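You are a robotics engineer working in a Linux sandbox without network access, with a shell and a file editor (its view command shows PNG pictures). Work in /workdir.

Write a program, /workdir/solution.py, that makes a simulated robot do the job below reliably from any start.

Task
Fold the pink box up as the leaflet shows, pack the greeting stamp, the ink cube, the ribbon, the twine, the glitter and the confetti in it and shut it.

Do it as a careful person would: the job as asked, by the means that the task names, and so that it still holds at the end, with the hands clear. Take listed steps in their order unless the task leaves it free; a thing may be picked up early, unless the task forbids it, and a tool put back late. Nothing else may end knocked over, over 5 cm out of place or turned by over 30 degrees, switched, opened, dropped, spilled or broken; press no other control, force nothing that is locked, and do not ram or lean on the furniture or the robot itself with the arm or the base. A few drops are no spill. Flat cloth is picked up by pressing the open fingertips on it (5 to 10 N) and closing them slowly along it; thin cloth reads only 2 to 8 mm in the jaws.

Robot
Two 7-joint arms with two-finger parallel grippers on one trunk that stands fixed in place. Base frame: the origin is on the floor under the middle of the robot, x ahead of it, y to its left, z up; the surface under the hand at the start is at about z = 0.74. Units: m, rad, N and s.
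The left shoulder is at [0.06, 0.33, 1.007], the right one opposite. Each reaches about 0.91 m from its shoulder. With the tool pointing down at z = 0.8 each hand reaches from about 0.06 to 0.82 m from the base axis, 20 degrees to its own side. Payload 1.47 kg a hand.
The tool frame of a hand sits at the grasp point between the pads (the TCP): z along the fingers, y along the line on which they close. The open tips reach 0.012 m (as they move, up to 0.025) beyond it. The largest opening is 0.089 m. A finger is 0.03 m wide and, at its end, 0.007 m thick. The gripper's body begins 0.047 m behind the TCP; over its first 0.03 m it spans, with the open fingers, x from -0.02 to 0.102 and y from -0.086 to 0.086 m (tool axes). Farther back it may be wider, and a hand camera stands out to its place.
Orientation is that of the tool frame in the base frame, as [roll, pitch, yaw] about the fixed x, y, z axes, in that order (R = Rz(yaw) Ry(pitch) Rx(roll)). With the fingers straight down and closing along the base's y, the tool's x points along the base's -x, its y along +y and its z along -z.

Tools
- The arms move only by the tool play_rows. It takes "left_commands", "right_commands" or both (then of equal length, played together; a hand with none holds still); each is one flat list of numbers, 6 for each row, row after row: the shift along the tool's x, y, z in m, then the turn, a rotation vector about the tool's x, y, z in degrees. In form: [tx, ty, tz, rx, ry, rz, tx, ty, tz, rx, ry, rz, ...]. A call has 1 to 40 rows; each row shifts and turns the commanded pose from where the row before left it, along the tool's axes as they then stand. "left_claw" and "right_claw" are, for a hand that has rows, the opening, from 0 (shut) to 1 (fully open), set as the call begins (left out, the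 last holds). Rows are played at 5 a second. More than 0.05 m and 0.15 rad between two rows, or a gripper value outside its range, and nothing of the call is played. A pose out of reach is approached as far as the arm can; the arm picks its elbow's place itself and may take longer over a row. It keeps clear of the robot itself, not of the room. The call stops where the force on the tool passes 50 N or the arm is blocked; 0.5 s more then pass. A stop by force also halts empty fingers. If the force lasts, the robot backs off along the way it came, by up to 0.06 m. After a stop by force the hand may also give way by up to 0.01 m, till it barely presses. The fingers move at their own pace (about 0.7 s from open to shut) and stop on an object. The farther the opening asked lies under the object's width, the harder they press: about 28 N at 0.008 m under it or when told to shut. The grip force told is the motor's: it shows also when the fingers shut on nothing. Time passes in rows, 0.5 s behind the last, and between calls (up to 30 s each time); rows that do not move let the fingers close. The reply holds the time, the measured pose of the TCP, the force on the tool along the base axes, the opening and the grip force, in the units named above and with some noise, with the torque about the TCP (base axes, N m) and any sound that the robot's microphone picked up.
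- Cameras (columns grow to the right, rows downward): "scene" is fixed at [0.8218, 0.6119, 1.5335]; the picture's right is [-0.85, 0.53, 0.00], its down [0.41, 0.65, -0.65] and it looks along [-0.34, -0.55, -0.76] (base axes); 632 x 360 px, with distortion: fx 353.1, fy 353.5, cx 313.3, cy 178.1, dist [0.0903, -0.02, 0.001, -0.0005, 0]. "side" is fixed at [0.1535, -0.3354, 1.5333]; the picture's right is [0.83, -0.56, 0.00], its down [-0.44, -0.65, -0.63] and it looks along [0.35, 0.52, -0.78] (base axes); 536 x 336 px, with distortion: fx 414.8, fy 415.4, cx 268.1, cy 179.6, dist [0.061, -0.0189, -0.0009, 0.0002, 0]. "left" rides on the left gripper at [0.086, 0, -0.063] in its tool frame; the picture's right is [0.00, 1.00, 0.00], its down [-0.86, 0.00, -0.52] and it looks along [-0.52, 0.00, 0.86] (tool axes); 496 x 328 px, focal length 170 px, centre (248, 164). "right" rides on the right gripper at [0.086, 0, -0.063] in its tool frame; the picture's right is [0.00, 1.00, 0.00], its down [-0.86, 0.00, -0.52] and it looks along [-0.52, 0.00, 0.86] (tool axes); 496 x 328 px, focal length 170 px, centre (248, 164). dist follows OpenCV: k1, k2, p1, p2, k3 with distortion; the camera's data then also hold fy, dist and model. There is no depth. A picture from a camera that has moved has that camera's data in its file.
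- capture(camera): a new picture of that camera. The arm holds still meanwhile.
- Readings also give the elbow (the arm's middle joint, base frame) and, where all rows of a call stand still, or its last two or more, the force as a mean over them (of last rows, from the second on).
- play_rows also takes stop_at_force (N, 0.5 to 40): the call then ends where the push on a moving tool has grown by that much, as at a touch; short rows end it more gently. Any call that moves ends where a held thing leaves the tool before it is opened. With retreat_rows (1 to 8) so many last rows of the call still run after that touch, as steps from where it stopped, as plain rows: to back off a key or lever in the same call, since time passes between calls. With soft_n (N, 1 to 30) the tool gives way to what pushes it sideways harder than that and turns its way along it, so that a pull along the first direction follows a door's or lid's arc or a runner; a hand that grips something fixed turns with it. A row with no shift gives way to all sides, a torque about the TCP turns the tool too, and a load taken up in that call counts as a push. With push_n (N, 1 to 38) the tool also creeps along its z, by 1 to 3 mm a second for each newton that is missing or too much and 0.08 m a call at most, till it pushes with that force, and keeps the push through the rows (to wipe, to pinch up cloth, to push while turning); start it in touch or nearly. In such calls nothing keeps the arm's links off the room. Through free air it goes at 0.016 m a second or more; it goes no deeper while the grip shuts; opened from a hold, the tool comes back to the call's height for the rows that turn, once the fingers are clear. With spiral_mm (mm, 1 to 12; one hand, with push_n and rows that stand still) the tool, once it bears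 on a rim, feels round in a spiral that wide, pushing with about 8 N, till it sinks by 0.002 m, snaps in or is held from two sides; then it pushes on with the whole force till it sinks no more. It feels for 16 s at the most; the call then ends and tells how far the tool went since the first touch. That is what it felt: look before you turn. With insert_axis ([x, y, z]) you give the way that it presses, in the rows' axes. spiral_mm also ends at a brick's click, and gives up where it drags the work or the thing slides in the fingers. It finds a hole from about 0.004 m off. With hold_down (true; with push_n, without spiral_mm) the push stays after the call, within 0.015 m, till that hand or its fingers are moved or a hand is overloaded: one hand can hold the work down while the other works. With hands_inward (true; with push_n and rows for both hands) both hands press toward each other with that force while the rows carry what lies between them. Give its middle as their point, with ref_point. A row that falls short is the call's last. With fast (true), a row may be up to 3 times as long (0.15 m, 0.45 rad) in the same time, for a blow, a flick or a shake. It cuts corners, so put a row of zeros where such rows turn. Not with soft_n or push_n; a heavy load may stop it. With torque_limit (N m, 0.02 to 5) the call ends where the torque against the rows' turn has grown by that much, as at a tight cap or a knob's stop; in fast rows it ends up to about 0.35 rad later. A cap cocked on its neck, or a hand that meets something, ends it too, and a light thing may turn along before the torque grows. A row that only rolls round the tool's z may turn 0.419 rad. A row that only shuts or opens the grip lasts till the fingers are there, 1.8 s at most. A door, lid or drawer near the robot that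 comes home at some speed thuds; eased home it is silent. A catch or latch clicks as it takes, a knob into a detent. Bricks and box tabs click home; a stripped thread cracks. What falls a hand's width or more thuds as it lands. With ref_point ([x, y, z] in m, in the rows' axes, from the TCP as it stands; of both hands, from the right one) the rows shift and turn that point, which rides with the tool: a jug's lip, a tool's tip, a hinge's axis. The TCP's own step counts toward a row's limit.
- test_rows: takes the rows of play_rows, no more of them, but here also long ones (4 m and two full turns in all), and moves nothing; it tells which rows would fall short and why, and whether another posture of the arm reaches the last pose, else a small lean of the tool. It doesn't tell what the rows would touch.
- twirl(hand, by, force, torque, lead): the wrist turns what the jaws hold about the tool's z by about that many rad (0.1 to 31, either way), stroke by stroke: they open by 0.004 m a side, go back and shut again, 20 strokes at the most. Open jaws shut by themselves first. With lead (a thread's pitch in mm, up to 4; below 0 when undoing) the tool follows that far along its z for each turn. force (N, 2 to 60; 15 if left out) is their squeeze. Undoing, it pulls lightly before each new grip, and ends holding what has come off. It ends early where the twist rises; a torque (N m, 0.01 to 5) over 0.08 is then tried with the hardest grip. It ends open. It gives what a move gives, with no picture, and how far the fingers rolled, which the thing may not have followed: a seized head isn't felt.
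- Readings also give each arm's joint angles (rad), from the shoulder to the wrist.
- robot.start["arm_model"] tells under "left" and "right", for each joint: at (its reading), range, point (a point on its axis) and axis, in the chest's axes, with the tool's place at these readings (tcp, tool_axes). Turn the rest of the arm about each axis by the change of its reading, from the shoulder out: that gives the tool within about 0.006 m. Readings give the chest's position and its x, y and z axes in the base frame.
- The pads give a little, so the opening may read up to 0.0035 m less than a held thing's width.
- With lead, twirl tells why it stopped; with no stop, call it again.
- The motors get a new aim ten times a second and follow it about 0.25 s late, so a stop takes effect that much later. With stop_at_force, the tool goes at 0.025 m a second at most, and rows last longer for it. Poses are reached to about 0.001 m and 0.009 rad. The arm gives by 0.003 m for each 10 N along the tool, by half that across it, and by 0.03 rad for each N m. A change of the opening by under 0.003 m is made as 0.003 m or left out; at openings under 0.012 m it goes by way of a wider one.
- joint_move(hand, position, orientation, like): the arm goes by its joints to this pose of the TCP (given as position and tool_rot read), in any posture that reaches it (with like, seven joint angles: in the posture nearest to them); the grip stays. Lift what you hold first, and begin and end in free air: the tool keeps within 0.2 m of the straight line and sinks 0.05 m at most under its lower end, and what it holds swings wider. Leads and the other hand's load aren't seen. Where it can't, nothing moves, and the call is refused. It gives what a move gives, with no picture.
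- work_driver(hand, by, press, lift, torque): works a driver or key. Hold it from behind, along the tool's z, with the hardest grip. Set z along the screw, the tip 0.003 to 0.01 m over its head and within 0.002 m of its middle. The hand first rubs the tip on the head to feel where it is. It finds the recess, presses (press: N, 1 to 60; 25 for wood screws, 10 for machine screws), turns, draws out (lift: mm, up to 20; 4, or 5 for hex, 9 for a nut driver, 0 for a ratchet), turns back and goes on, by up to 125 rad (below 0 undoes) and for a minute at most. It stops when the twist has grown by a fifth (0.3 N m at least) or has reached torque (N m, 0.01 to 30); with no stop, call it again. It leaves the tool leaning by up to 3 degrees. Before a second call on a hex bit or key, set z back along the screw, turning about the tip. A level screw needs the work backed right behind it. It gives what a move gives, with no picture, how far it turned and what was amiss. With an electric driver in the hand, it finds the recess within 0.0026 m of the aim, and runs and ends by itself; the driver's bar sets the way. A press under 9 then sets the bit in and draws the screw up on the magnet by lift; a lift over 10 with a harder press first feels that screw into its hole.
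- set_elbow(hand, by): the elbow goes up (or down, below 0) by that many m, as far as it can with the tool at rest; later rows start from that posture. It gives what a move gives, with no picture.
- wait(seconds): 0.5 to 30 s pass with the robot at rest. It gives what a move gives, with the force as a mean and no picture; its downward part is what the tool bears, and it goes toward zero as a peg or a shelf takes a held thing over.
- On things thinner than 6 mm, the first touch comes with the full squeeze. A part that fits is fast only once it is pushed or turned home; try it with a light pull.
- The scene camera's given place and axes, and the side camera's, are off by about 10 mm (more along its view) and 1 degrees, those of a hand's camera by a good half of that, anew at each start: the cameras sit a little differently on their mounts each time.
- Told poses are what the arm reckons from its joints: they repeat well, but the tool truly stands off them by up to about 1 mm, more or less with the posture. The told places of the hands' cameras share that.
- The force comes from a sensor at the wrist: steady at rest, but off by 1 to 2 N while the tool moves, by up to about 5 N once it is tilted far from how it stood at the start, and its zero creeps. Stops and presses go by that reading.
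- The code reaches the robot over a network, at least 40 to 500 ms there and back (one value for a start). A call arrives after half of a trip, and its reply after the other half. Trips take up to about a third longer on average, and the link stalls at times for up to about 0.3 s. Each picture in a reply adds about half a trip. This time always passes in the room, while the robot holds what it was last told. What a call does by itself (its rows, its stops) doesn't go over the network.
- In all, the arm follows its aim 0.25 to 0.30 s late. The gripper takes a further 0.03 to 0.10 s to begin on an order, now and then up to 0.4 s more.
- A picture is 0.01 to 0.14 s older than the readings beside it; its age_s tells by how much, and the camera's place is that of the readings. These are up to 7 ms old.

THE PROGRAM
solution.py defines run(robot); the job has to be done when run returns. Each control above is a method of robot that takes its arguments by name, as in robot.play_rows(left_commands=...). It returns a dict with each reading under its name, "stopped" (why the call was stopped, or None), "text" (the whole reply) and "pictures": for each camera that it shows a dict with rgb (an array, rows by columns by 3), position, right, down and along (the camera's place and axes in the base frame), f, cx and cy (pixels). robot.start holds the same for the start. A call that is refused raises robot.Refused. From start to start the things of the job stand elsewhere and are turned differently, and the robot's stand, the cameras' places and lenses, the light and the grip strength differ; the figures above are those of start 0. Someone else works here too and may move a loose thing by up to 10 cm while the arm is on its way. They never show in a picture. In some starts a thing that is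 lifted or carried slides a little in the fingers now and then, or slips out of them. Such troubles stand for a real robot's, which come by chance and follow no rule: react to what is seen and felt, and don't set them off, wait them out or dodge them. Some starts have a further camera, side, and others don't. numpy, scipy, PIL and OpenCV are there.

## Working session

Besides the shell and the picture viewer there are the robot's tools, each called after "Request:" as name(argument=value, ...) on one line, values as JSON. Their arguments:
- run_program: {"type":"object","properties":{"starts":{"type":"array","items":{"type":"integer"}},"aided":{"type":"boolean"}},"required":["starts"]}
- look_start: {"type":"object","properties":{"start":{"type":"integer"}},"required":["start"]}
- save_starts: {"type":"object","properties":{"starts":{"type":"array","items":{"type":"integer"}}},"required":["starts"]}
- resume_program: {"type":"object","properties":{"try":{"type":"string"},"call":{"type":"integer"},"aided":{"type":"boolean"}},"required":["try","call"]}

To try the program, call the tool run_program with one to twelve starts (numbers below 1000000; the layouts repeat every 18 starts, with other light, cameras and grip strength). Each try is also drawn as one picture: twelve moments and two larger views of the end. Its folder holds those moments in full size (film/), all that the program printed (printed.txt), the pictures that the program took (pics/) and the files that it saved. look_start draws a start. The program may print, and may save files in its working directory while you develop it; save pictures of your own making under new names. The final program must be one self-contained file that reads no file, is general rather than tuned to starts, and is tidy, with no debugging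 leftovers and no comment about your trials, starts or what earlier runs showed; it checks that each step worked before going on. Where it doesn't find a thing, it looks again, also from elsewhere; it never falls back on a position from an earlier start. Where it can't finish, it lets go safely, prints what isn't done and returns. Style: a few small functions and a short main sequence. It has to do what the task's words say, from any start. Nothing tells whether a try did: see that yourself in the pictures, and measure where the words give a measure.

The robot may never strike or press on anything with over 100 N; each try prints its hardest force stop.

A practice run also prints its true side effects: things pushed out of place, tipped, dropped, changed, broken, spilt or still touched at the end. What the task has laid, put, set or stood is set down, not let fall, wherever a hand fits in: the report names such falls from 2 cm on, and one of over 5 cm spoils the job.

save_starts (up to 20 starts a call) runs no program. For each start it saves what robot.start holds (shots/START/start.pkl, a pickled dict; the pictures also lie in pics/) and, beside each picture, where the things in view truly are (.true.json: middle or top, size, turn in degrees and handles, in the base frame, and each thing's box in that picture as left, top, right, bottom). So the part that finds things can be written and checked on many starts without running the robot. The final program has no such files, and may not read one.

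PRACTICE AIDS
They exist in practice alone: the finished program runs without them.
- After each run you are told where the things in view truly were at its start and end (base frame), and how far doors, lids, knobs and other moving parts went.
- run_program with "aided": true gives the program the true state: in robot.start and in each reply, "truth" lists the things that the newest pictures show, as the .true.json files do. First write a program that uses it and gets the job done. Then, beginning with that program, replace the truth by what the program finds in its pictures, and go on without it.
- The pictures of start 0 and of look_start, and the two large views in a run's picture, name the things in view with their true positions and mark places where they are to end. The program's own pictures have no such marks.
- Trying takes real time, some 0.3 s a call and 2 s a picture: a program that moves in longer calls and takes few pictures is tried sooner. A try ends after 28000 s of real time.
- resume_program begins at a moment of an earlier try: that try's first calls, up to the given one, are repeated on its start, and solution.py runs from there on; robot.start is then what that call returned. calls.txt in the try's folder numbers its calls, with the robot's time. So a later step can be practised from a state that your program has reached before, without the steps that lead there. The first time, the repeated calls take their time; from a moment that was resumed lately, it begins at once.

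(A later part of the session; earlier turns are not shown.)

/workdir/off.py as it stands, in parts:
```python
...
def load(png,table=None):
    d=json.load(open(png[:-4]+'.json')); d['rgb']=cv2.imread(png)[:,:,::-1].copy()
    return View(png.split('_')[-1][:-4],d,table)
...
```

Request:
run_program(starts=[18,19,21,30,33,34], aided=true)

```text
start 18: the program ran to its end; ended at 40 s after 25 calls; force stops 1, the hardest at 50 N; side effects: swap box right side is still touched; swap box left side is still touched; picture: runs/042_start18/film.png
truly, at the start (base frame, m): pink box middle [0.427, 0.223, 0.741], turned -42.0 degrees; greeting stamp middle [0.494, -0.064, 0.757], turned -89.0 degrees; pink box inside top [0.428, 0.224, 0.743], turned -42.0 degrees; ink cube middle [0.491, -0.154, 0.757], turned -103.0 degrees; ribbon middle [0.671, -0.08, 0.757], turned -104.0 degrees; twine middle [0.663, -0.171, 0.757], turned -86.0 degrees; glitter middle [0.582, -0.069, 0.757], turned -88.0 degrees; confetti middle [0.574, -0.16, 0.757], turned -102.0 degrees; pink box front wall middle [0.367, 0.155, 0.741], turned to -0.0 degrees (shut 90.0, open 0.0); pink box right side middle [0.52, 0.14, 0.741], turned to 0.0 degrees (shut 90.0, open 0.0); pink box right front ear middle [0.459, 0.071, 0.741], turned to -0.0 degrees (shut 90.0, open 0.0); pink box wall top middle [0.349, 0.135, 0.741], turned to -0.0 degrees (shut 90.0, open 0.0); project board middle [0.58, -0.117, 0.744], turned -95.0 degrees; pink box inner wall middle [0.331, 0.116, 0.741], turned to -0.0 degrees (shut 90.0, open 0.0); pink box back wall middle [0.486, 0.291, 0.741], turned to -0.0 degrees (shut 90.0, open 0.0); pink box right back ear middle [0.58, 0.207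, 0.741], turned to 0.0 degrees (shut 90.0, open 0.0)
truly, at the end (base frame, m): pink box middle [0.429, 0.218, 0.742], turned -45.0 degrees; greeting stamp middle [0.494, -0.064, 0.757], turned -89.0 degrees; pink box inside top [0.43, 0.22, 0.743], turned -45.0 degrees; ink cube middle [0.491, -0.154, 0.757], turned -103.0 degrees; ribbon middle [0.671, -0.08, 0.757], turned -104.0 degrees; twine middle [0.663, -0.171, 0.757], turned -86.0 degrees; glitter middle [0.582, -0.069, 0.757], turned -88.0 degrees; confetti middle [0.574, -0.16, 0.757], turned -102.0 degrees; pink box right side middle [0.516, 0.129, 0.742], turned to -0.0 degrees (shut 90.0, open 0.0); pink box left side middle [0.341, 0.308, 0.742], turned to -0.0 degrees (shut 90.0, open 0.0); pink box left back ear middle [0.405, 0.37, 0.742], turned to 0.0 degrees (shut 90.0, open 0.0); pink box right back ear middle [0.58, 0.192, 0.742], turned to 0.0 degrees (shut 90.0, open 0.0); pink box right front ear middle [0.45, 0.064, 0.742], turned to 0.0 degrees (shut 90.0, open 0.0); pink box left front ear middle [0.275, 0.243, 0.742], turned to 0.1 degrees (shut 90.0, open 0.0); pink box left lid wing middle [0.475, 0.425, 0.742], turned to 0.0 degrees (shut 90.0, open 0.0); pink box right lid wing middle [0.636, 0.262, 0.742], turned to 0.0 degrees (shut 90.0, open 0.0)
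truly, parts that move: pink box front wall turns from 90 (shut) to 0 (open) degrees: -0 at the start, -0 to -0 on the way, -0 at the end; pink box right side turns from 90 (shut) to 0 (open) degrees: 0 at the start, 0 to 0 on the way, -0 at the end; pink box right front ear turns from 90 (shut) to 0 (open) degrees: -0 at the start, -0 to -0 on the way, 0 at the end; pink box wall top turns from 90 (shut) to 0 (open) degrees: -0 at the start, -0 to -0 on the way, -0 at the end; pink box inner wall turns from 90 (shut) to 0 (open) degrees: -0 at the start, -0 to -0 on the way, -0 at the end; pink box back wall turns from 90 (shut) to 0 (open) degrees: -0 at the start, -0 to -0 on the way, -0 at the end; pink box right back ear turns from 90 (shut) to 0 (open) degrees: 0 at the start, 0 to 0 on the way, 0 at the end; pink box left side turns from 90 (shut) to 0 (open) degrees: 0 at the start, 0 to 0 on the way, -0 at the end
FAILED 1 move it into place a move was stopped (stopped in row 4 (left hand): the force on the tool passed its limit at 50 N (the readings are from after the stop); the commanded pose is now the measured one) call 22

start 19: the program ran to its end; ended at 198 s after 126 calls; force stops 0; side effects: swap box is still touched; swap box inner is still touched; swap box left side is still touched; picture: runs/042_start19/film.png
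truly, at the start (base frame, m): pink box middle [0.462, 0.108, 0.741], turned -55.0 degrees; greeting stamp middle [0.461, -0.142, 0.757], turned 174.0 degrees; pink box inside top [0.463, 0.109, 0.743], turned -55.0 degrees; ink cube middle [0.372, -0.127, 0.757], turned 160.0 degrees; ribbon middle [0.422, -0.315, 0.757], turned 159.0 degrees; twine middle [0.332, -0.296, 0.757], turned 177.0 degrees; glitter middle [0.445, -0.228, 0.757], turned 175.0 degrees; confetti middle [0.355, -0.208, 0.757], turned 161.0 degrees; pink box front wall middle [0.387, 0.056, 0.741], turned to -0.0 degrees (shut 90.0, open 0.0); pink box wall top middle [0.365, 0.041, 0.741], turned to -0.0 degrees (shut 90.0, open 0.0); pink box right side middle [0.533, 0.005, 0.741], turned to 0.0 degrees (shut 90.0, open 0.0); pink box right front ear middle [0.457, -0.048, 0.741], turned to -0.0 degrees (shut 90.0, open 0.0); pink box back wall middle [0.536, 0.159, 0.741], turned to -0.0 degrees (shut 90.0, open 0.0); pink box inner wall middle [0.344, 0.026, 0.741], turned to -0.0 degrees (shut 90.0, open 0.0); project board middle [0.397, -0.22, 0.744], turned 168.0 degrees; pink box right back ear middle [0.607, 0.056, 0.741], turned to 0.0 degrees (shut 90.0, open 0.0)
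truly, at the end (base frame, m): pink box middle [0.451, 0.187, 0.741], turned -86.0 degrees; greeting stamp middle [0.461, -0.142, 0.757], turned 174.0 degrees; pink box inside top [0.452, 0.187, 0.743], turned -86.0 degrees; ink cube middle [0.372, -0.127, 0.757], turned 160.0 degrees; ribbon middle [0.422, -0.315, 0.757], turned 159.0 degrees; twine middle [0.332, -0.296, 0.757], turned 177.0 degrees; glitter middle [0.445, -0.228, 0.757], turned 175.0 degrees; confetti middle [0.355, -0.208, 0.757], turned 161.0 degrees; pink box left side middle [0.443, 0.288, 0.765], turned to 89.8 degrees (shut 90.0, open 0.0); pink box inner wall middle [0.411, 0.184, 0.781], turned to 66.8 degrees (shut 90.0, open 0.0); pink box wall top middle [0.388, 0.182, 0.791], turned to 52.8 degrees (shut 90.0, open 0.0); pink box front wall middle [0.385, 0.182, 0.765], turned to 91.3 degrees (shut 90.0, open 0.0); pink box left back ear middle [0.509, 0.266, 0.765], turned to 89.0 degrees (shut 90.0, open 0.0); pink box left front ear middle [0.389, 0.255, 0.765], turned to 102.5 degrees (shut 90.0, open 0.0); pink box right front ear middle [0.401, 0.11, 0.764], turned to 107.1 degrees (shut 90.0, open 0.0); pink box right side middle [0.458, 0.086, 0.765], turned to 92.1 degrees (shut 90.0, open 0.0)
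truly, parts that move: pink box front wall turns from 90 (shut) to 0 (open) degrees: -0 at the start, -0 to 91.3 on the way, 91.3 at the end; pink box wall top turns from 90 (shut) to 0 (open) degrees: -0 at the start, -0 to 83 on the way, 52.8 at the end; pink box right side turns from 90 (shut) to 0 (open) degrees: 0 at the start, -0.1 to 128.8 on the way, 92.1 at the end; pink box right front ear turns from 90 (shut) to 0 (open) degrees: -0 at the start, -0 to 114.8 on the way, 107.1 at the end; pink box back wall turns from 90 (shut) to 0 (open) degrees: -0 at the start, -0.2 to 1.3 on the way, 0.5 at the end; pink box inner wall turns from 90 (shut) to 0 (open) degrees: -0 at the start, -0 to 66.8 on the way, 66.8 at the end; pink box right back ear turns from 90 (shut) to 0 (open) degrees: 0 at the start, 0 to 172 on the way, 89.3 at the end; pink box left back ear turns from 90 (shut) to 0 (open) degrees: 0 at the start, -0.5 to 172 on the way, 89 at the end
FAILED 5 roll the front wall over the right hand did not get where it should call 123

start 21: the program ran to its end; ended at 62 s after 37 calls; force stops 1, the hardest at 50 N; side effects: swap box right side is still touched; swap box left side is still touched; picture: runs/042_start21/film.png
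truly, at the start (base frame, m): pink box middle [0.541, 0.283, 0.741], turned 10.0 degrees; greeting stamp middle [0.625, -0.111, 0.757], turned 116.0 degrees; pink box inside top [0.541, 0.285, 0.743], turned 10.0 degrees; ink cube middle [0.59, -0.028, 0.757], turned 102.0 degrees; ribbon middle [0.457, -0.171, 0.757], turned 101.0 degrees; twine middle [0.426, -0.084, 0.757], turned 119.0 degrees; glitter middle [0.543, -0.144, 0.757], turned 117.0 degrees; confetti middle [0.512, -0.057, 0.757], turned 103.0 degrees; pink box left side middle [0.418, 0.261, 0.741], turned to 0.0 degrees (shut 90.0, open 0.0); pink box left front ear middle [0.434, 0.17, 0.741], turned to -0.0 degrees (shut 90.0, open 0.0); pink box left back ear middle [0.402, 0.349, 0.741], turned to 0.0 degrees (shut 90.0, open 0.0); pink box front wall middle [0.557, 0.194, 0.741], turned to -0.0 degrees (shut 90.0, open 0.0); project board middle [0.525, -0.099, 0.744], turned 110.0 degrees; pink box back wall middle [0.525, 0.372, 0.741], turned to -0.0 degrees (shut 90.0, open 0.0); pink box wall top middle [0.562, 0.168, 0.741], turned to -0.0 degrees (shut 90.0, open 0.0); pink box inner wall middle [0.566, 0.142, 0.741], turned to -0.0 degrees (shut 90.0, open 0.0)
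truly, at the end (base frame, m): pink box middle [0.446, 0.206, 0.742], turned -44.0 degrees; greeting stamp middle [0.625, -0.111, 0.757], turned 116.0 degrees; pink box inside top [0.447, 0.207, 0.743], turned -44.0 degrees; ink cube middle [0.59, -0.028, 0.757], turned 102.0 degrees; ribbon middle [0.457, -0.171, 0.757], turned 101.0 degrees; twine middle [0.426, -0.084, 0.757], turned 119.0 degrees; glitter middle [0.543, -0.144, 0.757], turned 117.0 degrees; confetti middle [0.512, -0.057, 0.757], turned 103.0 degrees; pink box right side middle [0.536, 0.118, 0.742], turned to -0.0 degrees (shut 90.0, open 0.0); pink box left side middle [0.356, 0.293, 0.742], turned to -0.1 degrees (shut 90.0, open 0.0); pink box left back ear middle [0.419, 0.357, 0.742], turned to 0.0 degrees (shut 90.0, open 0.0); pink box right back ear middle [0.598, 0.183, 0.742], turned to 0.0 degrees (shut 90.0, open 0.0); pink box right front ear middle [0.471, 0.052, 0.742], turned to 0.0 degrees (shut 90.0, open 0.0); pink box left front ear middle [0.292, 0.226, 0.742], turned to 0.0 degrees (shut 90.0, open 0.0); pink box left lid wing middle [0.488, 0.413, 0.742], turned to 0.0 degrees (shut 90.0, open 0.0); pink box back wall middle [0.509, 0.27, 0.742], turned to -0.1 degrees (shut 90.0, open 0.0)
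truly, parts that move: pink box left side turns from 90 (shut) to 0 (open) degrees: 0 at the start, -0.1 to 0 on the way, -0.1 at the end; pink box left front ear turns from 90 (shut) to 0 (open) degrees: -0 at the start, -0 to -0 on the way, 0 at the end; pink box left back ear turns from 90 (shut) to 0 (open) degrees: 0 at the start, 0 to 0 on the way, 0 at the end; pink box front wall turns from 90 (shut) to 0 (open) degrees: -0 at the start, -0 to -0 on the way, 0 at the end; pink box back wall turns from 90 (shut) to 0 (open) degrees: -0 at the start, -0.1 to -0 on the way, -0.1 at the end; pink box wall top turns from 90 (shut) to 0 (open) degrees: -0 at the start, -0 to -0 on the way, -0 at the end; pink box inner wall turns from 90 (shut) to 0 (open) degrees: -0 at the start, -0 to -0 on the way, -0 at the end; pink box left lid wing turns from 90 (shut) to 0 (open) degrees: 0 at the start, 0 to 0 on the way, 0 at the end
FAILED 1 move it into place a move was stopped (stopped in row 6 (left hand): the force on the tool passed its limit at 50 N (the readings are from after the stop); the commanded pose is now the measured one) call 34

start 30: the program ran to its end; ended at 51 s after 27 calls; force stops 0; side effects: none; picture: runs/042_start30/film.png
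truly, at the start (base frame, m): pink box middle [0.608, 0.21, 0.741], turned 14.0 degrees; greeting stamp middle [0.712, -0.167, 0.757], turned 96.0 degrees; pink box inside top [0.608, 0.212, 0.743], turned 14.0 degrees; ink cube middle [0.706, -0.077, 0.757], turned 82.0 degrees; ribbon middle [0.534, -0.168, 0.757], turned 81.0 degrees; twine middle [0.533, -0.076, 0.757], turned 100.0 degrees; glitter middle [0.624, -0.171, 0.757], turned 98.0 degrees; confetti middle [0.623, -0.079, 0.757], turned 84.0 degrees; pink box left side middle [0.487, 0.181, 0.741], turned to 0.0 degrees (shut 90.0, open 0.0); pink box left front ear middle [0.509, 0.091, 0.741], turned to -0.0 degrees (shut 90.0, open 0.0); pink box left back ear middle [0.466, 0.268, 0.741], turned to 0.0 degrees (shut 90.0, open 0.0); pink box front wall middle [0.63, 0.122, 0.741], turned to -0.0 degrees (shut 90.0, open 0.0); pink box wall top middle [0.636, 0.096, 0.741], turned to -0.0 degrees (shut 90.0, open 0.0); pink box inner wall middle [0.642, 0.07, 0.741], turned to -0.0 degrees (shut 90.0, open 0.0); pink box back wall middle [0.587, 0.298, 0.741], turned to -0.0 degrees (shut 90.0, open 0.0); pink box left lid wing middle [0.455, 0.356, 0.741], turned to 0.0 degrees (shut 90.0, open 0.0)
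truly, at the end (base frame, m): pink box middle [0.602, 0.176, 0.742], turned -45.0 degrees; greeting stamp middle [0.712, -0.167, 0.757], turned 96.0 degrees; pink box inside top [0.603, 0.177, 0.743], turned -45.0 degrees; ink cube middle [0.706, -0.077, 0.757], turned 82.0 degrees; ribbon middle [0.534, -0.168, 0.757], turned 81.0 degrees; twine middle [0.533, -0.076, 0.757], turned 100.0 degrees; glitter middle [0.624, -0.171, 0.757], turned 98.0 degrees; confetti middle [0.623, -0.079, 0.757], turned 84.0 degrees; pink box lid flap middle [0.784, 0.356, 0.742], turned to -0.0 degrees (shut 90.0, open 0.0); pink box lid middle [0.727, 0.299, 0.742], turned to 0.0 degrees (shut 90.0, open 0.0); pink box inner wall middle [0.499, 0.076, 0.742], turned to -0.0 degrees (shut 90.0, open 0.0); pink box left lid wing middle [0.648, 0.383, 0.742], turned to 0.0 degrees (shut 90.0, open 0.0); pink box wall top middle [0.518, 0.094, 0.742], turned to -0.0 degrees (shut 90.0, open 0.0); pink box front wall middle [0.537, 0.113, 0.742], turned to 0.0 degrees (shut 90.0, open 0.0); pink box right lid wing middle [0.809, 0.22, 0.742], turned to 0.0 degrees (shut 90.0, open 0.0); pink box left front ear middle [0.448, 0.201, 0.742], turned to 0.0 degrees (shut 90.0, open 0.0)
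truly, parts that move: pink box left side turns from 90 (shut) to 0 (open) degrees: 0 at the start, 0 to 0 on the way, 0 at the end; pink box left front ear turns from 90 (shut) to 0 (open) degrees: -0 at the start, -0 to -0 on the way, 0 at the end; pink box left back ear turns from 90 (shut) to 0 (open) degrees: 0 at the start, 0 to 0 on the way, 0 at the end; pink box front wall turns from 90 (shut) to 0 (open) degrees: -0 at the start, -0 to -0 on the way, 0 at the end; pink box wall top turns from 90 (shut) to 0 (open) degrees: -0 at the start, -0 to -0 on the way, -0 at the end; pink box inner wall turns from 90 (shut) to 0 (open) degrees: -0 at the start, -0 to -0 on the way, -0 at the end; pink box back wall turns from 90 (shut) to 0 (open) degrees: -0 at the start, -0 to -0 on the way, -0 at the end; pink box left lid wing turns from 90 (shut) to 0 (open) degrees: 0 at the start, 0 to 0 on the way, 0 at the end
FAILED 1 move it into place the left hand did not get where it should call 24

start 33: the program ran to its end; ended at 297 s after 187 calls; force stops 0; side effects: swap box lid is still touched; picture: runs/042_start33/film.png
truly, at the start (base frame, m): pink box middle [0.464, 0.157, 0.741], turned -107.0 degrees; greeting stamp middle [0.562, -0.281, 0.757], turned 82.0 degrees; pink box inside top [0.466, 0.156, 0.743], turned -107.0 degrees; ink cube middle [0.579, -0.192, 0.757], turned 68.0 degrees; ribbon middle [0.389, -0.237, 0.757], turned 67.0 degrees; twine middle [0.412, -0.147, 0.757], turned 85.0 degrees; glitter middle [0.476, -0.262, 0.757], turned 83.0 degrees; confetti middle [0.498, -0.173, 0.757], turned 69.0 degrees; pink box right front ear middle [0.34, 0.063, 0.741], turned to -0.0 degrees (shut 90.0, open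 0.0); pink box right side middle [0.428, 0.037, 0.741], turned to 0.0 degrees (shut 90.0, open 0.0); pink box front wall middle [0.378, 0.183, 0.741], turned to -0.0 degrees (shut 90.0, open 0.0); pink box wall top middle [0.352, 0.19, 0.741], turned to -0.0 degrees (shut 90.0, open 0.0); pink box inner wall middle [0.327, 0.198, 0.741], turned to -0.0 degrees (shut 90.0, open 0.0); project board middle [0.486, -0.215, 0.744], turned 76.0 degrees; pink box right back ear middle [0.514, 0.011, 0.741], turned to 0.0 degrees (shut 90.0, open 0.0); pink box back wall middle [0.551, 0.131, 0.741], turned to -0.0 degrees (shut 90.0, open 0.0)
truly, at the end (base frame, m): pink box middle [0.412, 0.186, 0.784], turned -85.0 degrees; greeting stamp middle [0.562, -0.281, 0.757], turned 82.0 degrees; pink box inside top [0.414, 0.186, 0.784], turned -85.0 degrees; ink cube middle [0.579, -0.192, 0.757], turned 68.0 degrees; ribbon middle [0.389, -0.237, 0.757], turned 67.0 degrees; twine middle [0.412, -0.147, 0.757], turned 85.0 degrees; glitter middle [0.476, -0.262, 0.757], turned 83.0 degrees; confetti middle [0.498, -0.173, 0.757], turned 69.0 degrees; pink box lid middle [0.571, 0.199, 0.741], turned to 0.0 degrees (shut 90.0, open 0.0); pink box lid flap middle [0.652, 0.206, 0.742], turned to 0.4 degrees (shut 90.0, open 0.0); pink box left lid wing middle [0.565, 0.313, 0.741], turned to 0.2 degrees (shut 90.0, open 0.0); pink box back wall middle [0.487, 0.192, 0.741], turned to 39.4 degrees (shut 90.0, open 0.0); pink box left back ear middle [0.471, 0.266, 0.761], turned to 87.3 degrees (shut 90.0, open 0.0); pink box right lid wing middle [0.584, 0.085, 0.742], turned to 0.3 degrees (shut 90.0, open 0.0); pink box right back ear middle [0.482, 0.116, 0.762], turned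 to 90.7 degrees (shut 90.0, open 0.0); pink box left side middle [0.419, 0.289, 0.802], turned to 88.9 degrees (shut 90.0, open 0.0)
truly, parts that move: pink box right front ear turns from 90 (shut) to 0 (open) degrees: -0 at the start, -0 to 102.2 on the way, 89.6 at the end; pink box right side turns from 90 (shut) to 0 (open) degrees: 0 at the start, -0.1 to 131.3 on the way, 88.9 at the end; pink box front wall turns from 90 (shut) to 0 (open) degrees: -0 at the start, -0 to 90.4 on the way, 89.5 at the end; pink box wall top turns from 90 (shut) to 0 (open) degrees: -0 at the start, -0 to 98.3 on the way, 81.2 at the end; pink box inner wall turns from 90 (shut) to 0 (open) degrees: -0 at the start, -0 to 107.8 on the way, 97.8 at the end; pink box right back ear turns from 90 (shut) to 0 (open) degrees: 0 at the start, 0 to 172 on the way, 90.7 at the end; pink box back wall turns from 90 (shut) to 0 (open) degrees: -0 at the start, -0.2 to 85.8 on the way, 39.4 at the end; pink box left front ear turns from 90 (shut) to 0 (open) degrees: -0 at the start, -0 to 102.7 on the way, 89.6 at the end
FAILED 8 crease the wings and the flap the box does not look as it should call 184

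start 34: the program ran to its end; ended at 70 s after 39 calls; force stops 0; side effects: none; picture: runs/042_start34/film.png
truly, at the start (base frame, m): pink box middle [0.478, 0.109, 0.741], turned 98.0 degrees; greeting stamp middle [0.424, -0.105, 0.757], turned -169.0 degrees; pink box inside top [0.476, 0.109, 0.743], turned 98.0 degrees; ink cube middle [0.335, -0.118, 0.757], turned 177.0 degrees; ribbon middle [0.44, -0.282, 0.757], turned 176.0 degrees; twine middle [0.349, -0.291, 0.757], turned -165.0 degrees; glitter middle [0.435, -0.192, 0.757], turned -168.0 degrees; confetti middle [0.343, -0.201, 0.757], turned 179.0 degrees; pink box back wall middle [0.389, 0.096, 0.741], turned to -0.0 degrees (shut 90.0, open 0.0); pink box left back ear middle [0.408, -0.028, 0.741], turned to 0.0 degrees (shut 90.0, open 0.0); project board middle [0.387, -0.199, 0.744], turned -175.0 degrees; pink box lid middle [0.305, 0.083, 0.741], turned to 0.0 degrees (shut 90.0, open 0.0); pink box left lid wing middle [0.319, -0.031, 0.741], turned to 0.0 degrees (shut 90.0, open 0.0); pink box left side middle [0.496, -0.015, 0.741], turned to 0.0 degrees (shut 90.0, open 0.0); pink box lid flap middle [0.225, 0.071, 0.741], turned to 0.0 degrees (shut 90.0, open 0.0); pink box right back ear middle [0.371, 0.219, 0.741], turned to 0.0 degrees (shut 90.0, open 0.0)
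truly, at the end (base frame, m): pink box middle [0.393, 0.214, 0.741], turned -125.0 degrees; greeting stamp middle [0.424, -0.105, 0.757], turned -169.0 degrees; pink box inside top [0.394, 0.213, 0.743], turned -125.0 degrees; ink cube middle [0.335, -0.118, 0.757], turned 177.0 degrees; ribbon middle [0.44, -0.282, 0.757], turned 176.0 degrees; twine middle [0.349, -0.291, 0.757], turned -165.0 degrees; glitter middle [0.435, -0.192, 0.757], turned -168.0 degrees; confetti middle [0.343, -0.201, 0.757], turned 179.0 degrees; pink box lid flap middle [0.602, 0.067, 0.742], turned to -0.0 degrees (shut 90.0, open 0.0); leaflet middle [0.839, 0.024, 0.873], turned -76.0 degrees; pink box inner wall middle [0.276, 0.296, 0.742], turned to 0.0 degrees (shut 90.0, open 0.0); pink box lid middle [0.536, 0.113, 0.742], turned to 0.1 degrees (shut 90.0, open 0.0); pink box wall top middle [0.297, 0.281, 0.742], turned to 0.0 degrees (shut 90.0, open 0.0); pink box front wall middle [0.319, 0.266, 0.742], turned to 0.1 degrees (shut 90.0, open 0.0); pink box left lid wing middle [0.604, 0.205, 0.742], turned to 0.0 degrees (shut 90.0, open 0.0); pink box right lid wing middle [0.473, 0.018, 0.742], turned to 0.1 degrees (shut 90.0, open 0.0)
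truly, parts that move: pink box back wall turns from 90 (shut) to 0 (open) degrees: -0 at the start, -0 to -0 on the way, -0 at the end; pink box left back ear turns from 90 (shut) to 0 (open) degrees: 0 at the start, 0 to 0 on the way, 0 at the end; pink box lid turns from 90 (shut) to 0 (open) degrees: 0 at the start, 0 to 0.1 on the way, 0.1 at the end; pink box left lid wing turns from 90 (shut) to 0 (open) degrees: 0 at the start, 0 to 0 on the way, 0 at the end; pink box left side turns from 90 (shut) to 0 (open) degrees: 0 at the start, 0 to 0 on the way, -0 at the end; pink box lid flap turns from 90 (shut) to 0 (open) degrees: 0 at the start, 0 to 0 on the way, -0 at the end; pink box right back ear turns from 90 (shut) to 0 (open) degrees: 0 at the start, 0 to 0 on the way, 0 at the end; pink box right side turns from 90 (shut) to 0 (open) degrees: 0 at the start, 0 to 0 on the way, 0 at the end
FAILED 1 move it into place the left hand did not get where it should call 36
```

```bash
cd /workdir; for s in 18 21 30 34; do echo "#### $s"; cat runs/042_start$s/log.txt | cut -c1-260; done
```

```text
#### 18
== 0 find the flat box (call 0, t=0) at 0,0,0 [427,223|-42]
1 L 400,300,369 q-0.0,-0.4,0.1,2.0,0.0,1.6,-2.7 [427,223|-42]
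2 R 400,-50,348 q0.3,-0.1,0.4,1.8,0.1,1.5,-2.5
3 L 400,300,368 R 400,-50,348
6 L 450,220,248 R 500,-150,247
9 L 551,320,268 R 521,0,269
12 L 499,400,318 R 480,60,208
== 1 move it into place (call 14, t=18) at 426,223,-42 [0,1|0]
15 L -163,19,111 w0 q-0.3,-0.7,0.2,2.9,0.2,0.9,0.7 R 162,20,110 w0 q0.5,0.9,0.5,1.0,-0.4,1.3,0.1 [0,1|0]
  look   8R  10L  11R  13L  14R  16L  17R  d1 [0,1|0] mis 0.007 0.2s
18 L -162,21,7 R 164,20,7
19 L -162,20,0 STOP
20 R 164,20,0 STOP
21 L -155,19,0 F-4,0,2 R 155,21,1 F3,0,2 [1,0|1]
22 L -149,28,0 F-1,-2,4 R 160,7,1 F1,-2,2 [4,-2|-3] STOP stopped in row 4 (left hand): the force on the tool passed its limit a
FAILED Failed('a move was stopped (stopped in row 4 (left hand): the force on the tool passed its limit at 50 N (the readings are from after the stop); the commanded pose is now the measured one)') 
#### 21
== 0 find the flat box (call 0, t=0) at 0,0,0 [541,283|10]
1 L 401,300,368 q-0.0,-0.4,0.1,2.0,0.0,1.6,-2.7 [541,283|10]
2 R 400,-50,348 q0.3,-0.1,0.4,1.8,0.0,1.5,-2.5
3 L 400,300,368 R 400,-50,349
6 L 448,220,249 R 500,-150,248
9 L 550,320,267 R 520,0,268
12 L 500,401,318 R 480,60,208
== 1 move it into place (call 14, t=16) at 541,282,10 [0,1|0]
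15 L 14,289,110 w0 q-0.6,0.2,0.1,2.0,-0.0,0.9,-0.3 R 14,-178,110 w0 q0.5,0.9,0.3,1.0,-0.3,1.3,0.6 [0,1|0]
  look   8R  10L  11R  13L  14R  16L  17R  d1 [1,1|0] mis 0.011 0.3s
18 L 15,289,6 R 16,-179,7
19 L 15,289,0 STOP
20 R 16,-179,0 STOP
21 L 15,282,0 e0,3,0 F0,4,1 R 15,-172,0 e0,-3,0 F-1,-4,3 [1,0|0]
22 L 112,127,1 e1,3,1 F4,4,0 R -217,-184,0 F-1,-4,4 q0.7,0.4,0.2,2.1,-0.2,0.6,1.7 [-104,-55|-47]
23 L 15,286,129 R 15,-177,129 [0,0|0]
24 L 15,150,256 R 183,-124,256 q0.4,0.3,0.2,1.5,-0.1,1.3,0.7
  look  25L  26R  d1 [0,1|0] mis 0.017 0.2s
27 L -163,20,110 w0 q-0.4,-0.6,0.4,2.8,0.3,0.9,0.7 R 162,21,116 w0
  look  28L  29R  d1 [0,2|0] mis 0.010 0.3s
30 L -163,20,7 R 164,20,9 q0.5,0.8,0.3,1.5,-0.2,0.6,-0.1
31 L -162,20,0 STOP
32 R 163,20,3 STOP
33 L -154,20,0 F-4,1,1 R 155,20,4 F2,0,1 [1,1|0]
34 L -150,37,0 R 157,-3,4 [1,-2|-7] STOP stopped in row 6 (left hand): the force on the tool passed its limit a
FAILED Failed('a move was stopped (stopped in row 6 (left hand): the force on the tool passed its limit at 50 N (the readings are from after the stop); the commanded pose is now the measured one)') 
#### 30
== 0 find the flat box (call 0, t=0) at 0,0,0 [608,210|14]
1 L 400,300,368 q-0.0,-0.4,0.1,2.0,0.0,1.6,-2.7 [608,210|14]
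2 R 400,-50,348 q0.3,-0.1,0.4,1.8,0.0,1.5,-2.5
3 L 400,300,368 R 400,-50,348
6 L 450,221,248 R 500,-150,248
9 L 550,320,267 R 520,0,268
12 L 500,400,319 R 480,60,209
== 1 move it into place (call 14, t=19) at 610,210,14 [-2,0|0]
15 L -15,289,115 w0 q-0.4,0.0,0.1,2.4,0.1,0.5,-0.1 R -15,-179,110 w0 q0.4,0.9,0.3,1.0,-0.2,1.3,0.4 [-2,0|0]
  look   8R  10L  11R  13L  14R  16L  17R  d1 [-2,1|1] mis 0.013 0.3s
18 L -15,289,11 R -14,-178,6
19 L -15,289,4 STOP
20 R -15,-178,0 STOP
21 L -15,282,4 F-1,4,2 R -14,-172,0 e1,-3,0 F-1,-4,3 [-1,0|1]
22 L 218,127,6 e1,3,2 F4,3,0 q-0.3,1.1,0.4,1.1,-0.1,0.9,-0.9 R -169,-109,0 F-3,-5,6 q0.6,0.6,0.1,1.8,-0.1,0.7,1.6 [-15,-31|-58]
23 L -15,287,133 R -15,-177,130 [-1,0|1]
24 L -15,285,225 e118,221,-32 a48 q-0.2,1.2,0.3,0.3,-0.1,1.6,-0.9 R -16,-178,255 e-83,4,0 a45 left hand out of reach, approached as far as the arm can: row 3 (row 3: the arm is stretched; short by 0.031 m and 0.0 rad)
FAILED Failed('the left hand did not get where it should') 
#### 34
== 0 find the flat box (call 0, t=0) at 0,0,0 [478,109|98]
1 L 400,300,368 q-0.0,-0.4,0.1,2.0,0.0,1.6,-2.7 [478,109|98]
2 R 400,-50,348 q0.3,-0.1,0.4,1.8,0.0,1.5,-2.5
3 L 400,300,368 R 400,-51,348
6 L 450,219,248 R 499,-150,249
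9 L 550,321,267 R 521,0,267
12 L 500,400,318 R 480,59,208
== 1 move it into place (call 14, t=17) at 478,108,-261 [1,0|-1]
15 L 163,-40,115 w0 q-0.3,0.2,0.4,2.0,-0.0,1.2,0.3 R -162,-41,115 w0 q0.4,0.2,0.2,2.1,-0.3,0.6,0.6 [1,0|-1]
  look   8R  10L  11R  13L  14R  16L  17R  d1 [1,1|-1] mis 0.013 0.3s
18 L 163,-39,10 R -163,-40,10
19 L 163,-40,4 STOP
20 R -164,-40,4 STOP
21 L 155,-40,4 F3,1,2 R -154,-39,4 F-3,0,2 [0,1|-1]
22 L 287,176,4 F1,1,4 q-0.5,-0.3,0.2,3.0,0.4,0.7,0.5 R 125,-87,4 e-2,-2,1 F-3,-4,0 q0.6,1.1,0.5,1.1,-0.4,0.8,-0.1 [172,66|57]
23 L 161,-40,134 q-0.6,-0.8,0.1,2.8,0.3,1.3,0.6 R -160,-40,134 [1,1|0]
24 L -130,-109,256 q-0.3,0.0,0.3,1.8,-0.0,1.3,0.0 R -228,197,256 q0.9,0.3,-0.4,1.5,0.1,1.3,0.5
  look  25L  26R  d2 [0,0|0] mis 0.019 0.3s
27 L -15,-179,114 w0 R -15,288,109 w0 q1.2,-0.1,-0.2,2.4,-0.0,0.8,1.4
  look  28L  29R  d1 [1,0|0] mis 0.012 0.2s
30 L -15,-180,11 R -15,288,7
31 L -15,-179,4 STOP
32 R -15,288,0 STOP
33 L -15,-171,4 F0,-4,0 R -15,281,0 F0,6,5 [0,0|0]
34 L 135,-3,4 F4,-3,3 q-0.4,-0.3,0.2,3.0,0.4,0.7,0.5 R -307,92,1 e-4,2,1 F-5,1,0 q0.6,1.0,0.0,1.0,-0.0,1.1,-0.3 [-29,48|77]
35 L -15,-177,134 q-0.4,-0.8,0.2,2.8,0.3,1.3,0.5 R -15,287,129 [0,0|0]
36 L -15,-178,216 e155,-245,-41 a56 R -13,287,193 e-115,60,-63 a55 right hand out of reach, approached as far as the arm can: row 2 (row 2: the arm is stretched; short by 0.021 m and 0.0 rad)
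FAILED Failed('the left hand did not get where it should') 
```

```bash
cd /workdir; ls runs/042_start18/pics | tail -4; cat mock.py; python3 - <<'E'
import pickle,numpy as np
s=pickle.load(open('shots/0/start.pkl','rb'))
np.set_printoptions(precision=3,suppress=True)
m=s['arm_model']['left']
print(m.keys() if isinstance(m,dict) else type(m))
for k,v in m.items(): print(k,v)
E
```

```text
028_left.json
028_left.png
029_right.json
029_right.png
"""Dry run: ideal motion, hand-hand clearance, rough IK."""
import numpy as np, pickle, json, glob, sys, runpy
from scipy.spatial.transform import Rotation as Ro
def tiplen(w): return 12+np.sqrt(55**2-(35.465-(88.8-w)/2)**2)-42.04
def hand_boxes(w):
    L=tiplen(w); B=[]
    for s in (1,-1):
        B.append(((0,s*(w/2+3.5),L-12),(15,3.5,12))); B.append(((0,s*(w/2+6),L-34),(15,6,10)))
        B.append(((0,s*(w/2+14),L-49),(17,14,7))); B.append(((0,s*(w/2+22),L-68),(19,20,12)))
    B+= [((0,0,-85),(22,max(52,w/2+28),18)),((0,0,-120),(38,50,35)),((0,0,-215),(48,48,65)),((88,0,-66),(17,22,18)),((55,0,-95),(25,6,18))]
    return np.array([b[0] for b in B],float),np.array([b[1] for b in B],float)
G=np.array([[a,b,c] for a in(-1,0,1) for b in (-1,0,1) for c in (-1,0,1)])
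def hand_pts(p,R,w):
    c,h=hand_boxes(w); return p+(c[:,None]+G*h[:,None]).reshape(-1,3)@R.T
def hand_dist(P,p,R,w):
    c,h=hand_boxes(w); q=np.abs(((P-p)@R)[:,None]-c)-h
    return (np.linalg.norm(np.maximum(q,0),axis=2)+np.minimum(q.max(2),0)).min()
class Arm:
    def __init__(s,m,chest):
        s.q0=np.array(m['at']); s.q=s.q0.copy(); s.pt=np.array(m['point'])+chest; s.ax=np.array(m['axis']); s.ax/=np.linalg.norm(s.ax,axis=1)[:,None]
        s.tcp=np.array(m['tcp'])+chest; s.R=np.array(m['tool_axes']).T; s.rng=np.array(m['range'])
    def fk(s,q):
        R=np.eye(3); t=np.zeros(3); P=[];A=[]
        for i in range(7):
            p=R@s.pt[i]+t; a=R@s.ax[i]; P.append(p); A.append(a)
            Q=Ro.from_rotvec(a*(q[i]-s.q0[i])).as_matrix(); R=Q@R; t=Q@(t-p)+p
        return R@s.tcp+t,R@s.R,np.array(P),np.array(A)
    def jac(s,q):
        p,R,P,A=s.fk(q); return np.vstack([np.cross(A,p-P).T,A.T])
    def ik(s,p,R,n=12):
        for it in range(n):
            x,Q,P,A=s.fk(s.q); e=np.r_[p-x,0.2*Ro.from_matrix(R@Q.T).as_rotvec()]
            if np.linalg.norm(e)<3e-4 and it>0: break
            J=np.vstack([np.cross(A,x-P).T,0.2*A.T]); Ji=J.T@np.linalg.inv(J@J.T+(1e-4+e@e)*np.eye(6))
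            mid=s.rng.mean(1); u=(s.q-mid)/(s.rng[:,1]-mid)
            up=np.zeros(7)
            s.q=np.clip(s.q+Ji@e+(np.eye(7)-Ji@J)@(-0.3*u**9),s.rng[:,0],s.rng[:,1])
        return np.linalg.norm(e)*1000
class Mock:
    class Refused(Exception): pass
    mock=True
    def __init__(s,n):
        s.start=pickle.load(open(f'shots/{n}/start.pkl','rb'))
        s.truth=list({t['name']:t for f in glob.glob(f'shots/{n}/pics/*.true.json') for t in json.load(open(f))['things']}.values())
        s.start['truth']=s.truth; s.t=0; s.n=0
        s.P={h:(np.array(s.start[h+'_position']),Ro.from_euler('xyz',s.start[h+'_tool_rot']).as_matrix()) for h in('left','right')}
        s.w={'left':88.8,'right':88.8}; s.arm={h:Arm(s.start['arm_model'][h],np.array(s.start['chest position'])) for h in s.P}
    def reply(s,stopped=None):
        r={'time_s':s.t,'stopped':stopped,'text':'','truth':s.truth,'pictures':s.start['pictures']}
        for h,(p,R) in s.P.items():
            r.update({h+'_position':list(p),h+'_tool_rot':list(Ro.from_matrix(R).as_euler('xyz')),h+'_force':[0,0,0],h+'_torque':[0,0,0],h+'_grip_width':s.w[h]/1000,h+'_finger_force':0,h+'_joint angles':list(s.arm[h].q)})
        return r
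    def play_rows(s,**k):
        s.n+=1
        rows={h:np.reshape(k[h+'_commands'],(-1,6)) for h in s.P if h+'_commands' in k}; n=len(next(iter(rows.values()))); assert n<=40
        for h in rows:
            if h+'_claw' in k: s.w[h]=88.8*k[h+'_claw']
            assert np.linalg.norm(rows[h][:,:3],axis=1).max()<=0.05 and np.radians(np.linalg.norm(rows[h][:,3:],axis=1).max())<=0.15
        md=1e9; ma=1e9; m6=9; me=0; stop=None; mz=1e9
        for i in range(n):
            for h in rows:
                p,R=s.P[h]; p=p+R@rows[h][i,:3]; R=R@Ro.from_rotvec(np.radians(rows[h][i,3:])).as_matrix()
                pts=hand_pts(p*1000,R,s.w[h]); z=pts[:,2].min()-740
                if 'stop_at_force' in k and z<0: p=p-[0,0,z/1000]; stop='force'; z=0
                mz=min(mz,pts[((pts-p*1000)@R)[:,2]<-25][:,2].min()-740)
                s.P[h]=(p,R); me=max(me,s.arm[h].ik(p,R))
            (p,R),(q,Q)=s.P['left'],s.P['right']
            md=min(md,hand_dist(hand_pts(p*1000,R,s.w['left']),q*1000,Q,s.w['right']),hand_dist(hand_pts(q*1000,Q,s.w['right']),p*1000,R,s.w['left']))
            s.t+=0.2
            L=[]
            for h in s.P:
                x,Q,P,A=s.arm[h].fk(s.arm[h].q); w=P[4]+A[4]*((P[5]-P[4])@A[4]); f=P[6]+A[6]*((x-P[6])@A[6]-0.27)
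                pl=np.array([P[1],P[3],w-A[4]*0.2,w,f,x-Q[:,2]*0.15])*1000; L.append(np.vstack([np.linspace(a,b,8) for a,b in zip(pl,pl[1:])]))
                if h in rows: m6=min(m6,s.arm[h].q[5])
                if h=='left': s.wall=max(getattr(s,'wall',0),L[-1][:,1].max())
            ma=min(ma,np.linalg.norm(L[0][:,None]-L[1],axis=2).min()-100)
            if stop: break
        s.t+=0.75
        if md<15 or me>2 or mz<8 or ma<25 or 0<m6<0.15: print(f'   !! call {s.n}: arms {ma:.0f} q6 {m6:.2f} hands {md:.0f} ik {me:.0f} bodyz {mz:.0f}',[(h,s.arm[h].q.round(1).tolist()) for h in rows] if me>2 else '')
        return s.reply(stop)
    def joint_move(s,hand,position,orientation,like):
        s.n+=1; s.t+=4; R=Ro.from_euler('xyz',orientation).as_matrix(); s.P[hand]=(np.array(position),R); s.arm[hand].q=np.array(like,float)
        e=s.arm[hand].ik(np.array(position),R,60); print('   joint_move',hand,s.arm[hand].q.round(1),'err %.0f'%e); return s.reply()
    def capture(s,camera): s.n+=1; return s.reply()
    def wait(s,seconds): s.n+=1; s.t+=seconds; return s.reply()
    def test_rows(s,**k): return {'text':'every row is in reach'}
if __name__=='__main__':
    m=Mock(int(sys.argv[1])); runpy.run_path(sys.argv[2] if len(sys.argv)>2 else 'solution.py')['run'](m); print('sim time %.0f'%m.t,'calls',m.n,'wall %.0f'%m.wall)
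dict_keys(['at', 'range', 'point', 'axis', 'slides', 'tcp', 'tool_axes'])
at [0.6545, -0.3653, -0.26075, 2.0724, -0.0932, 1.42349, -2.71678]
range [[-3.05433, 3.05433], [-2.02458, 2.05949], [-3.05433, 3.05433], [-0.05236, 3.15905], [-3.05433, 3.05433], [-1.65806, 3.10669], [-3.05433, 3.05433]]
point [[0.06, 0.33, 0.0], [0.06, 0.33, 0.0], [-0.023, 0.3937, 0.2737], [0.0228, 0.3756, 0.2918], [0.3448, 0.2381, 0.318], [0.3448, 0.2381, 0.318], [0.4141, 0.2069, 0.221]]
axis [[0.0, 0.0, -1.0], [0.6088, 0.7933, 0.0], [0.2834, -0.2175, -0.934], [0.3972, 0.9131, -0.0921], [-0.9016, 0.407, 0.1464], [0.4114, 0.9114, -0.0001], [-0.0003, 0.0003, 1.0]]
slides [False, False, False, False, False, False, False]
tcp [0.4142, 0.2068, 0.0712]
tool_axes [[-1.0, -0.0007, -0.0003], [-0.0007, 1.0, -0.0003], [0.0003, -0.0003, -1.0]]
```

View /workdir/runs/042_start18/film.png

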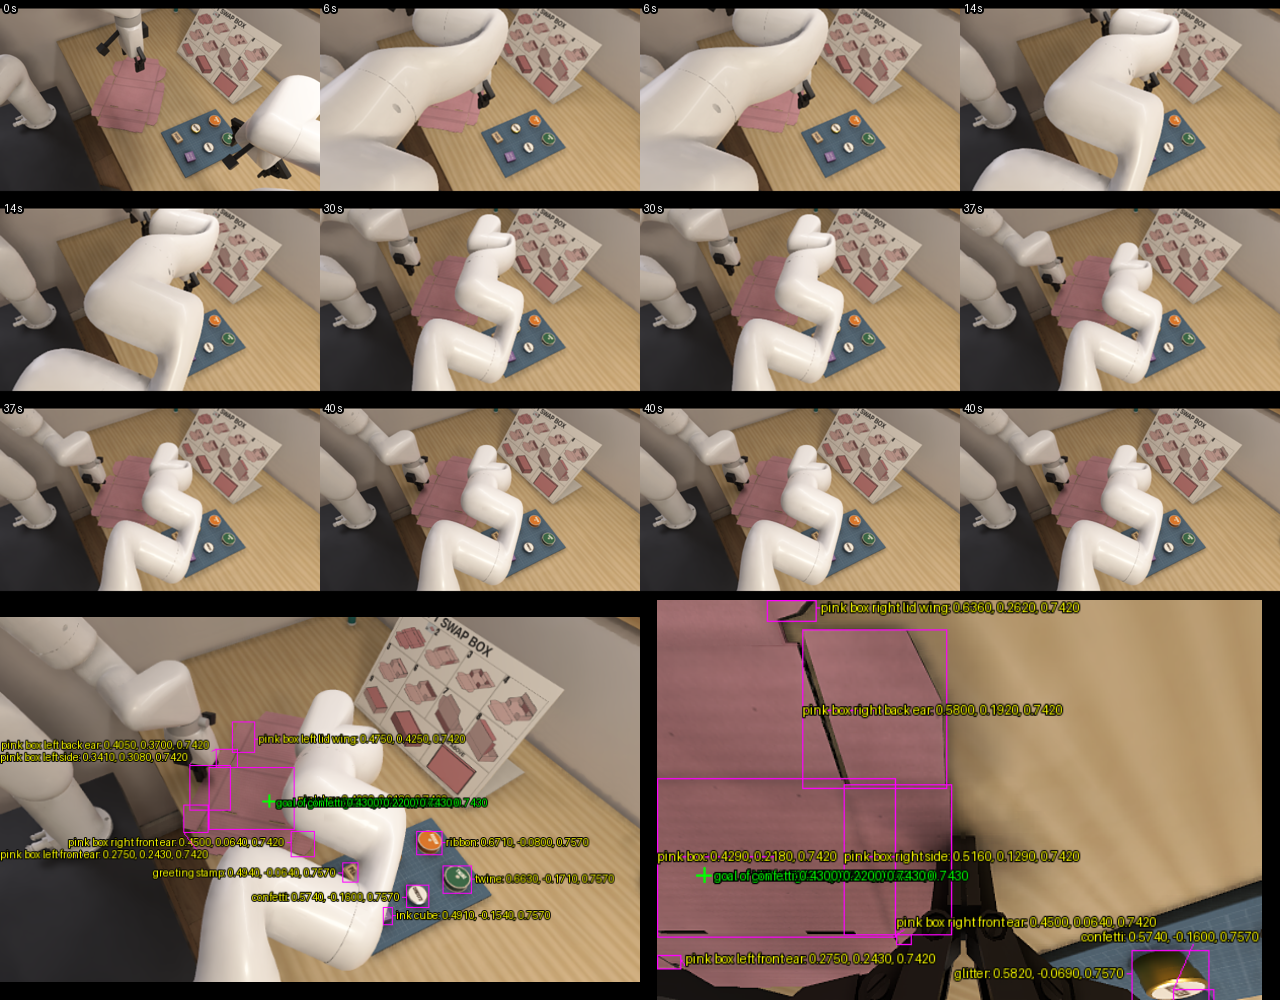

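```bash
cd /workdir; sed -n '8,200p' runs/042_start19/log.txt | cut -c1-230
```

```text
== 1 move it into place (call 14, t=16) at 461,106,-55 [-1,2|0]
15 L -164,20,110 w0 q-0.2,-0.4,0.4,2.6,0.2,0.8,0.7 R 163,20,110 w0 q0.3,0.5,0.4,1.6,-0.2,1.0,0.1 [-1,2|0]
  look   8R  10L  11R  13L  14R  16L  17R  d0 [-1,2|0] mis 0.008 0.2s
18 L -162,20,7 R 163,19,6
19 L -163,21,0 STOP
20 R 162,19,-2 STOP
21 L -154,19,0 F-4,0,2 R 155,20,-1 F3,0,2 [0,1|0]
22 L -196,128,0 F-3,0,2 R 70,-30,-1 F3,-1,3 [-73,33|-31]
23 L -161,20,130 R 161,20,131 [0,1|0]
24 L -127,114,255 q-0.4,0.0,0.4,1.8,-0.0,1.3,0.0 R 190,62,256
  look  25L  26R  d1 [-1,0|0] mis 0.014 0.2s
== 2 fold the left side (call 26, t=42) at 446,184,-86 [-1,0|0]
27 L -130,0,131 q-0.4,-0.2,0.4,2.5,0.1,0.9,0.0 R 47,0,114 w0
  look  28R  29L  d1 [-1,0|0] mis 0.012 0.3s
30 R 47,0,13
31 R 48,0,6 [-2,0|0] STOP
32 R 48,0,6 e-5,5,12 F-4,2,13
33 R 48,0,5 e-5,4,12 F3,-4,28
  look  34L  d0 [-2,0|0] mis 0.042 0.1s
35 L -125,0,9 w62
36 L -125,-1,3 [-2,1|0] STOP
37 L -117,1,3 e-6,1,0 F-12,1,0
38 L -98,1,40 e-4,1,2 F-9,-2,6 ls=53 [-1,1|0]
39 L -125,0,5 ls=22
40 L -72,0,38 F-4,-1,-2 ls=91
41 L -42,1,34 F-4,-1,1 ls=134
42 wait
43 L -105,2,83 ls=74
44 L -122,2,123
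  look  45L  d2 [1,1|0] mis 0.042 left side:78 0.2s
46 L -160,108,9 e0,3,1 w49 q-0.4,0.4,0.3,2.2,-0.2,0.6,0.2
47 L -95,59,8 w49 lbe=123 ls=79
48 L -90,50,8 w26 lbe=142 ls=88
49 L -95,45,8 w17 lbe=158
50 L -99,43,8 w8 lbe=172 [0,1|0]
51 L -93,47,7 w22 lbe=150
52 L -96,88,7 w49 lbe=89 ls=74
53 L -96,87,78
54 L -160,-105,8 w49 q-0.3,-0.2,0.4,2.9,0.2,0.4,-0.1
55 L -89,-72,9 w49 lfe=100 ls=84
56 L -115,-112,9 w49 lfe=50 ls=75
57 L -116,-111,78
58 R 49,1,5 e0,1,-4 F3,-3,10
59 R 50,0,24 e0,0,-10
60 R 50,1,85
61 L -130,0,131
  look  62L  63R  d2 [-1,1|0] mis 0.016 left back ear:92 left front ear:49 0.4s
== 3 fold the right side (call 63, t=101) at 447,185,-86 [-1,1|0]
64 L -47,1,114 w0 R 130,1,131
  look  65L  66R  d0 [-2,1|0] mis 0.016 0.3s
67 L -48,-1,12
68 L -48,0,7 STOP
69 L -48,0,6 e2,5,12 F3,-4,26
70 L -48,0,6 e2,5,12 F3,-4,28
  look  71R  d0 [-2,1|0] mis 0.025 0.1s
72 R 125,-1,8 w62
73 R 125,-1,1 STOP
74 R 115,0,1 e4,0,0 F7,-2,4
75 R 98,1,36 e6,2,1 F10,-1,5 rs=48 [-2,2|0]
76 R 125,0,3 rs=20
77 R 72,0,39 F4,0,1 rs=86
78 R 43,0,34 F3,0,0 rs=129
79 wait
80 R 105,0,83 rs=71
81 R 121,1,123
  look  82R  d2 [-1,2|0] mis 0.027 right side:74 0.3s
83 R 160,105,9 w49
84 R 94,58,9 w49 rbe=126 rs=77
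85 R 90,50,9 w26 rbe=144 rs=88
86 R 95,43,9 w17 rbe=160
87 R 98,43,9 F1,3,0 w8 rbe=172
88 R 92,46,9 w22 rbe=152
89 R 96,87,10 w50 rbe=90 rs=71
90 R 96,87,79
91 R 160,-105,9 w50 q0.6,0.3,0.3,2.3,-0.1,0.6,0.9
92 R 88,-74,9 w50 rfe=96 rs=82
93 R 116,-112,9 w50 rfe=47 rs=71
94 R 116,-113,78
95 L -47,-1,9
96 L -47,-1,34
97 L -47,-1,94
98 R 130,0,132
  look  99L  100R  d1 [-1,1|0] mis 0.021 right back ear:91 right front ear:49 0.4s
== 4 start the front crease (call 100, t=159) at 447,186,-86 [-1,1|0]
101 L -105,-2,115 w36 q-0.3,0.2,0.4,2.1,-0.0,1.3,0.2 R 105,-3,115 w36 q0.5,0.7,0.3,1.3,0.1,1.5,0.7
  look  102L  103R  d1 [0,0|0] mis 0.010 0.3s
104 L -106,-3,14 R 105,-3,14
105 L -102,-3,14 w12 R 102,-3,13 w12 ls=86 rs=81 [-2,1|0]
106 L -102,-3,9 STOP
107 L -101,-3,9 w3 R 102,-3,13 w3 ls=90 rs=90 [0,0|0]
108 L -102,-3,12 e-1,-1,3 F-3,-3,0 q-0.4,1.0,0.7,1.6,2.7,-1.2,-2.6 R 102,-2,16 e1,1,2 F3,1,4 q1.2,1.0,-0.8,1.3,0.8,1.5,0.3 fw=16 lfe=79 rfe=82 [0,-1|-1 t1]
109 R 101,-3,14 w40 rfe=47 rs=71 [1,0|0 t1]
110 R 102,-3,104
111 L -101,-3,9 e0,0,12 F-2,-7,26 [1,0|-1]
112 L -101,-3,9 e0,0,12 F-1,-6,27
== 5 roll the front wall over (call 112, t=178) at 448,187,-86 [1,0|-1]
113 R 15,-187,100 w0 q2.4,0.6,-1.2,2.1,0.4,0.7,2.5
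  look  114R  d2 [1,-2|-1] mis 0.024 front wall:16 0.2s
115 R 15,-187,8
116 R 15,-73,87 fw=88 iw=4 lfe=90 rfe=90 wt=5 [1,0|0 t1]
117 R 13,-19,43 e-1,18,29 F4,8,36 q1.5,0.8,-0.7,1.6,0.6,1.0,2.1 iw=17 rfe=115 rs=92 wt=83 [1,1|0]
118 wait iw=30 rfe=112 wt=75
  look  119L  120R  d2 [-1,1|0] mis 0.011 0.3s
121 R 12,-23,36 e-3,13,25 F1,4,32 fw=91 iw=55 lfe=93 rfe=109 wt=60
122 R 12,-24,35 e-3,14,31 F3,5,40 iw=61 lfe=103 wt=56
123 R 12,-25,33 e-3,16,34 F3,6,44 iw=66 [-2,1|0]
FAILED Failed('the right hand did not get where it should') 
```

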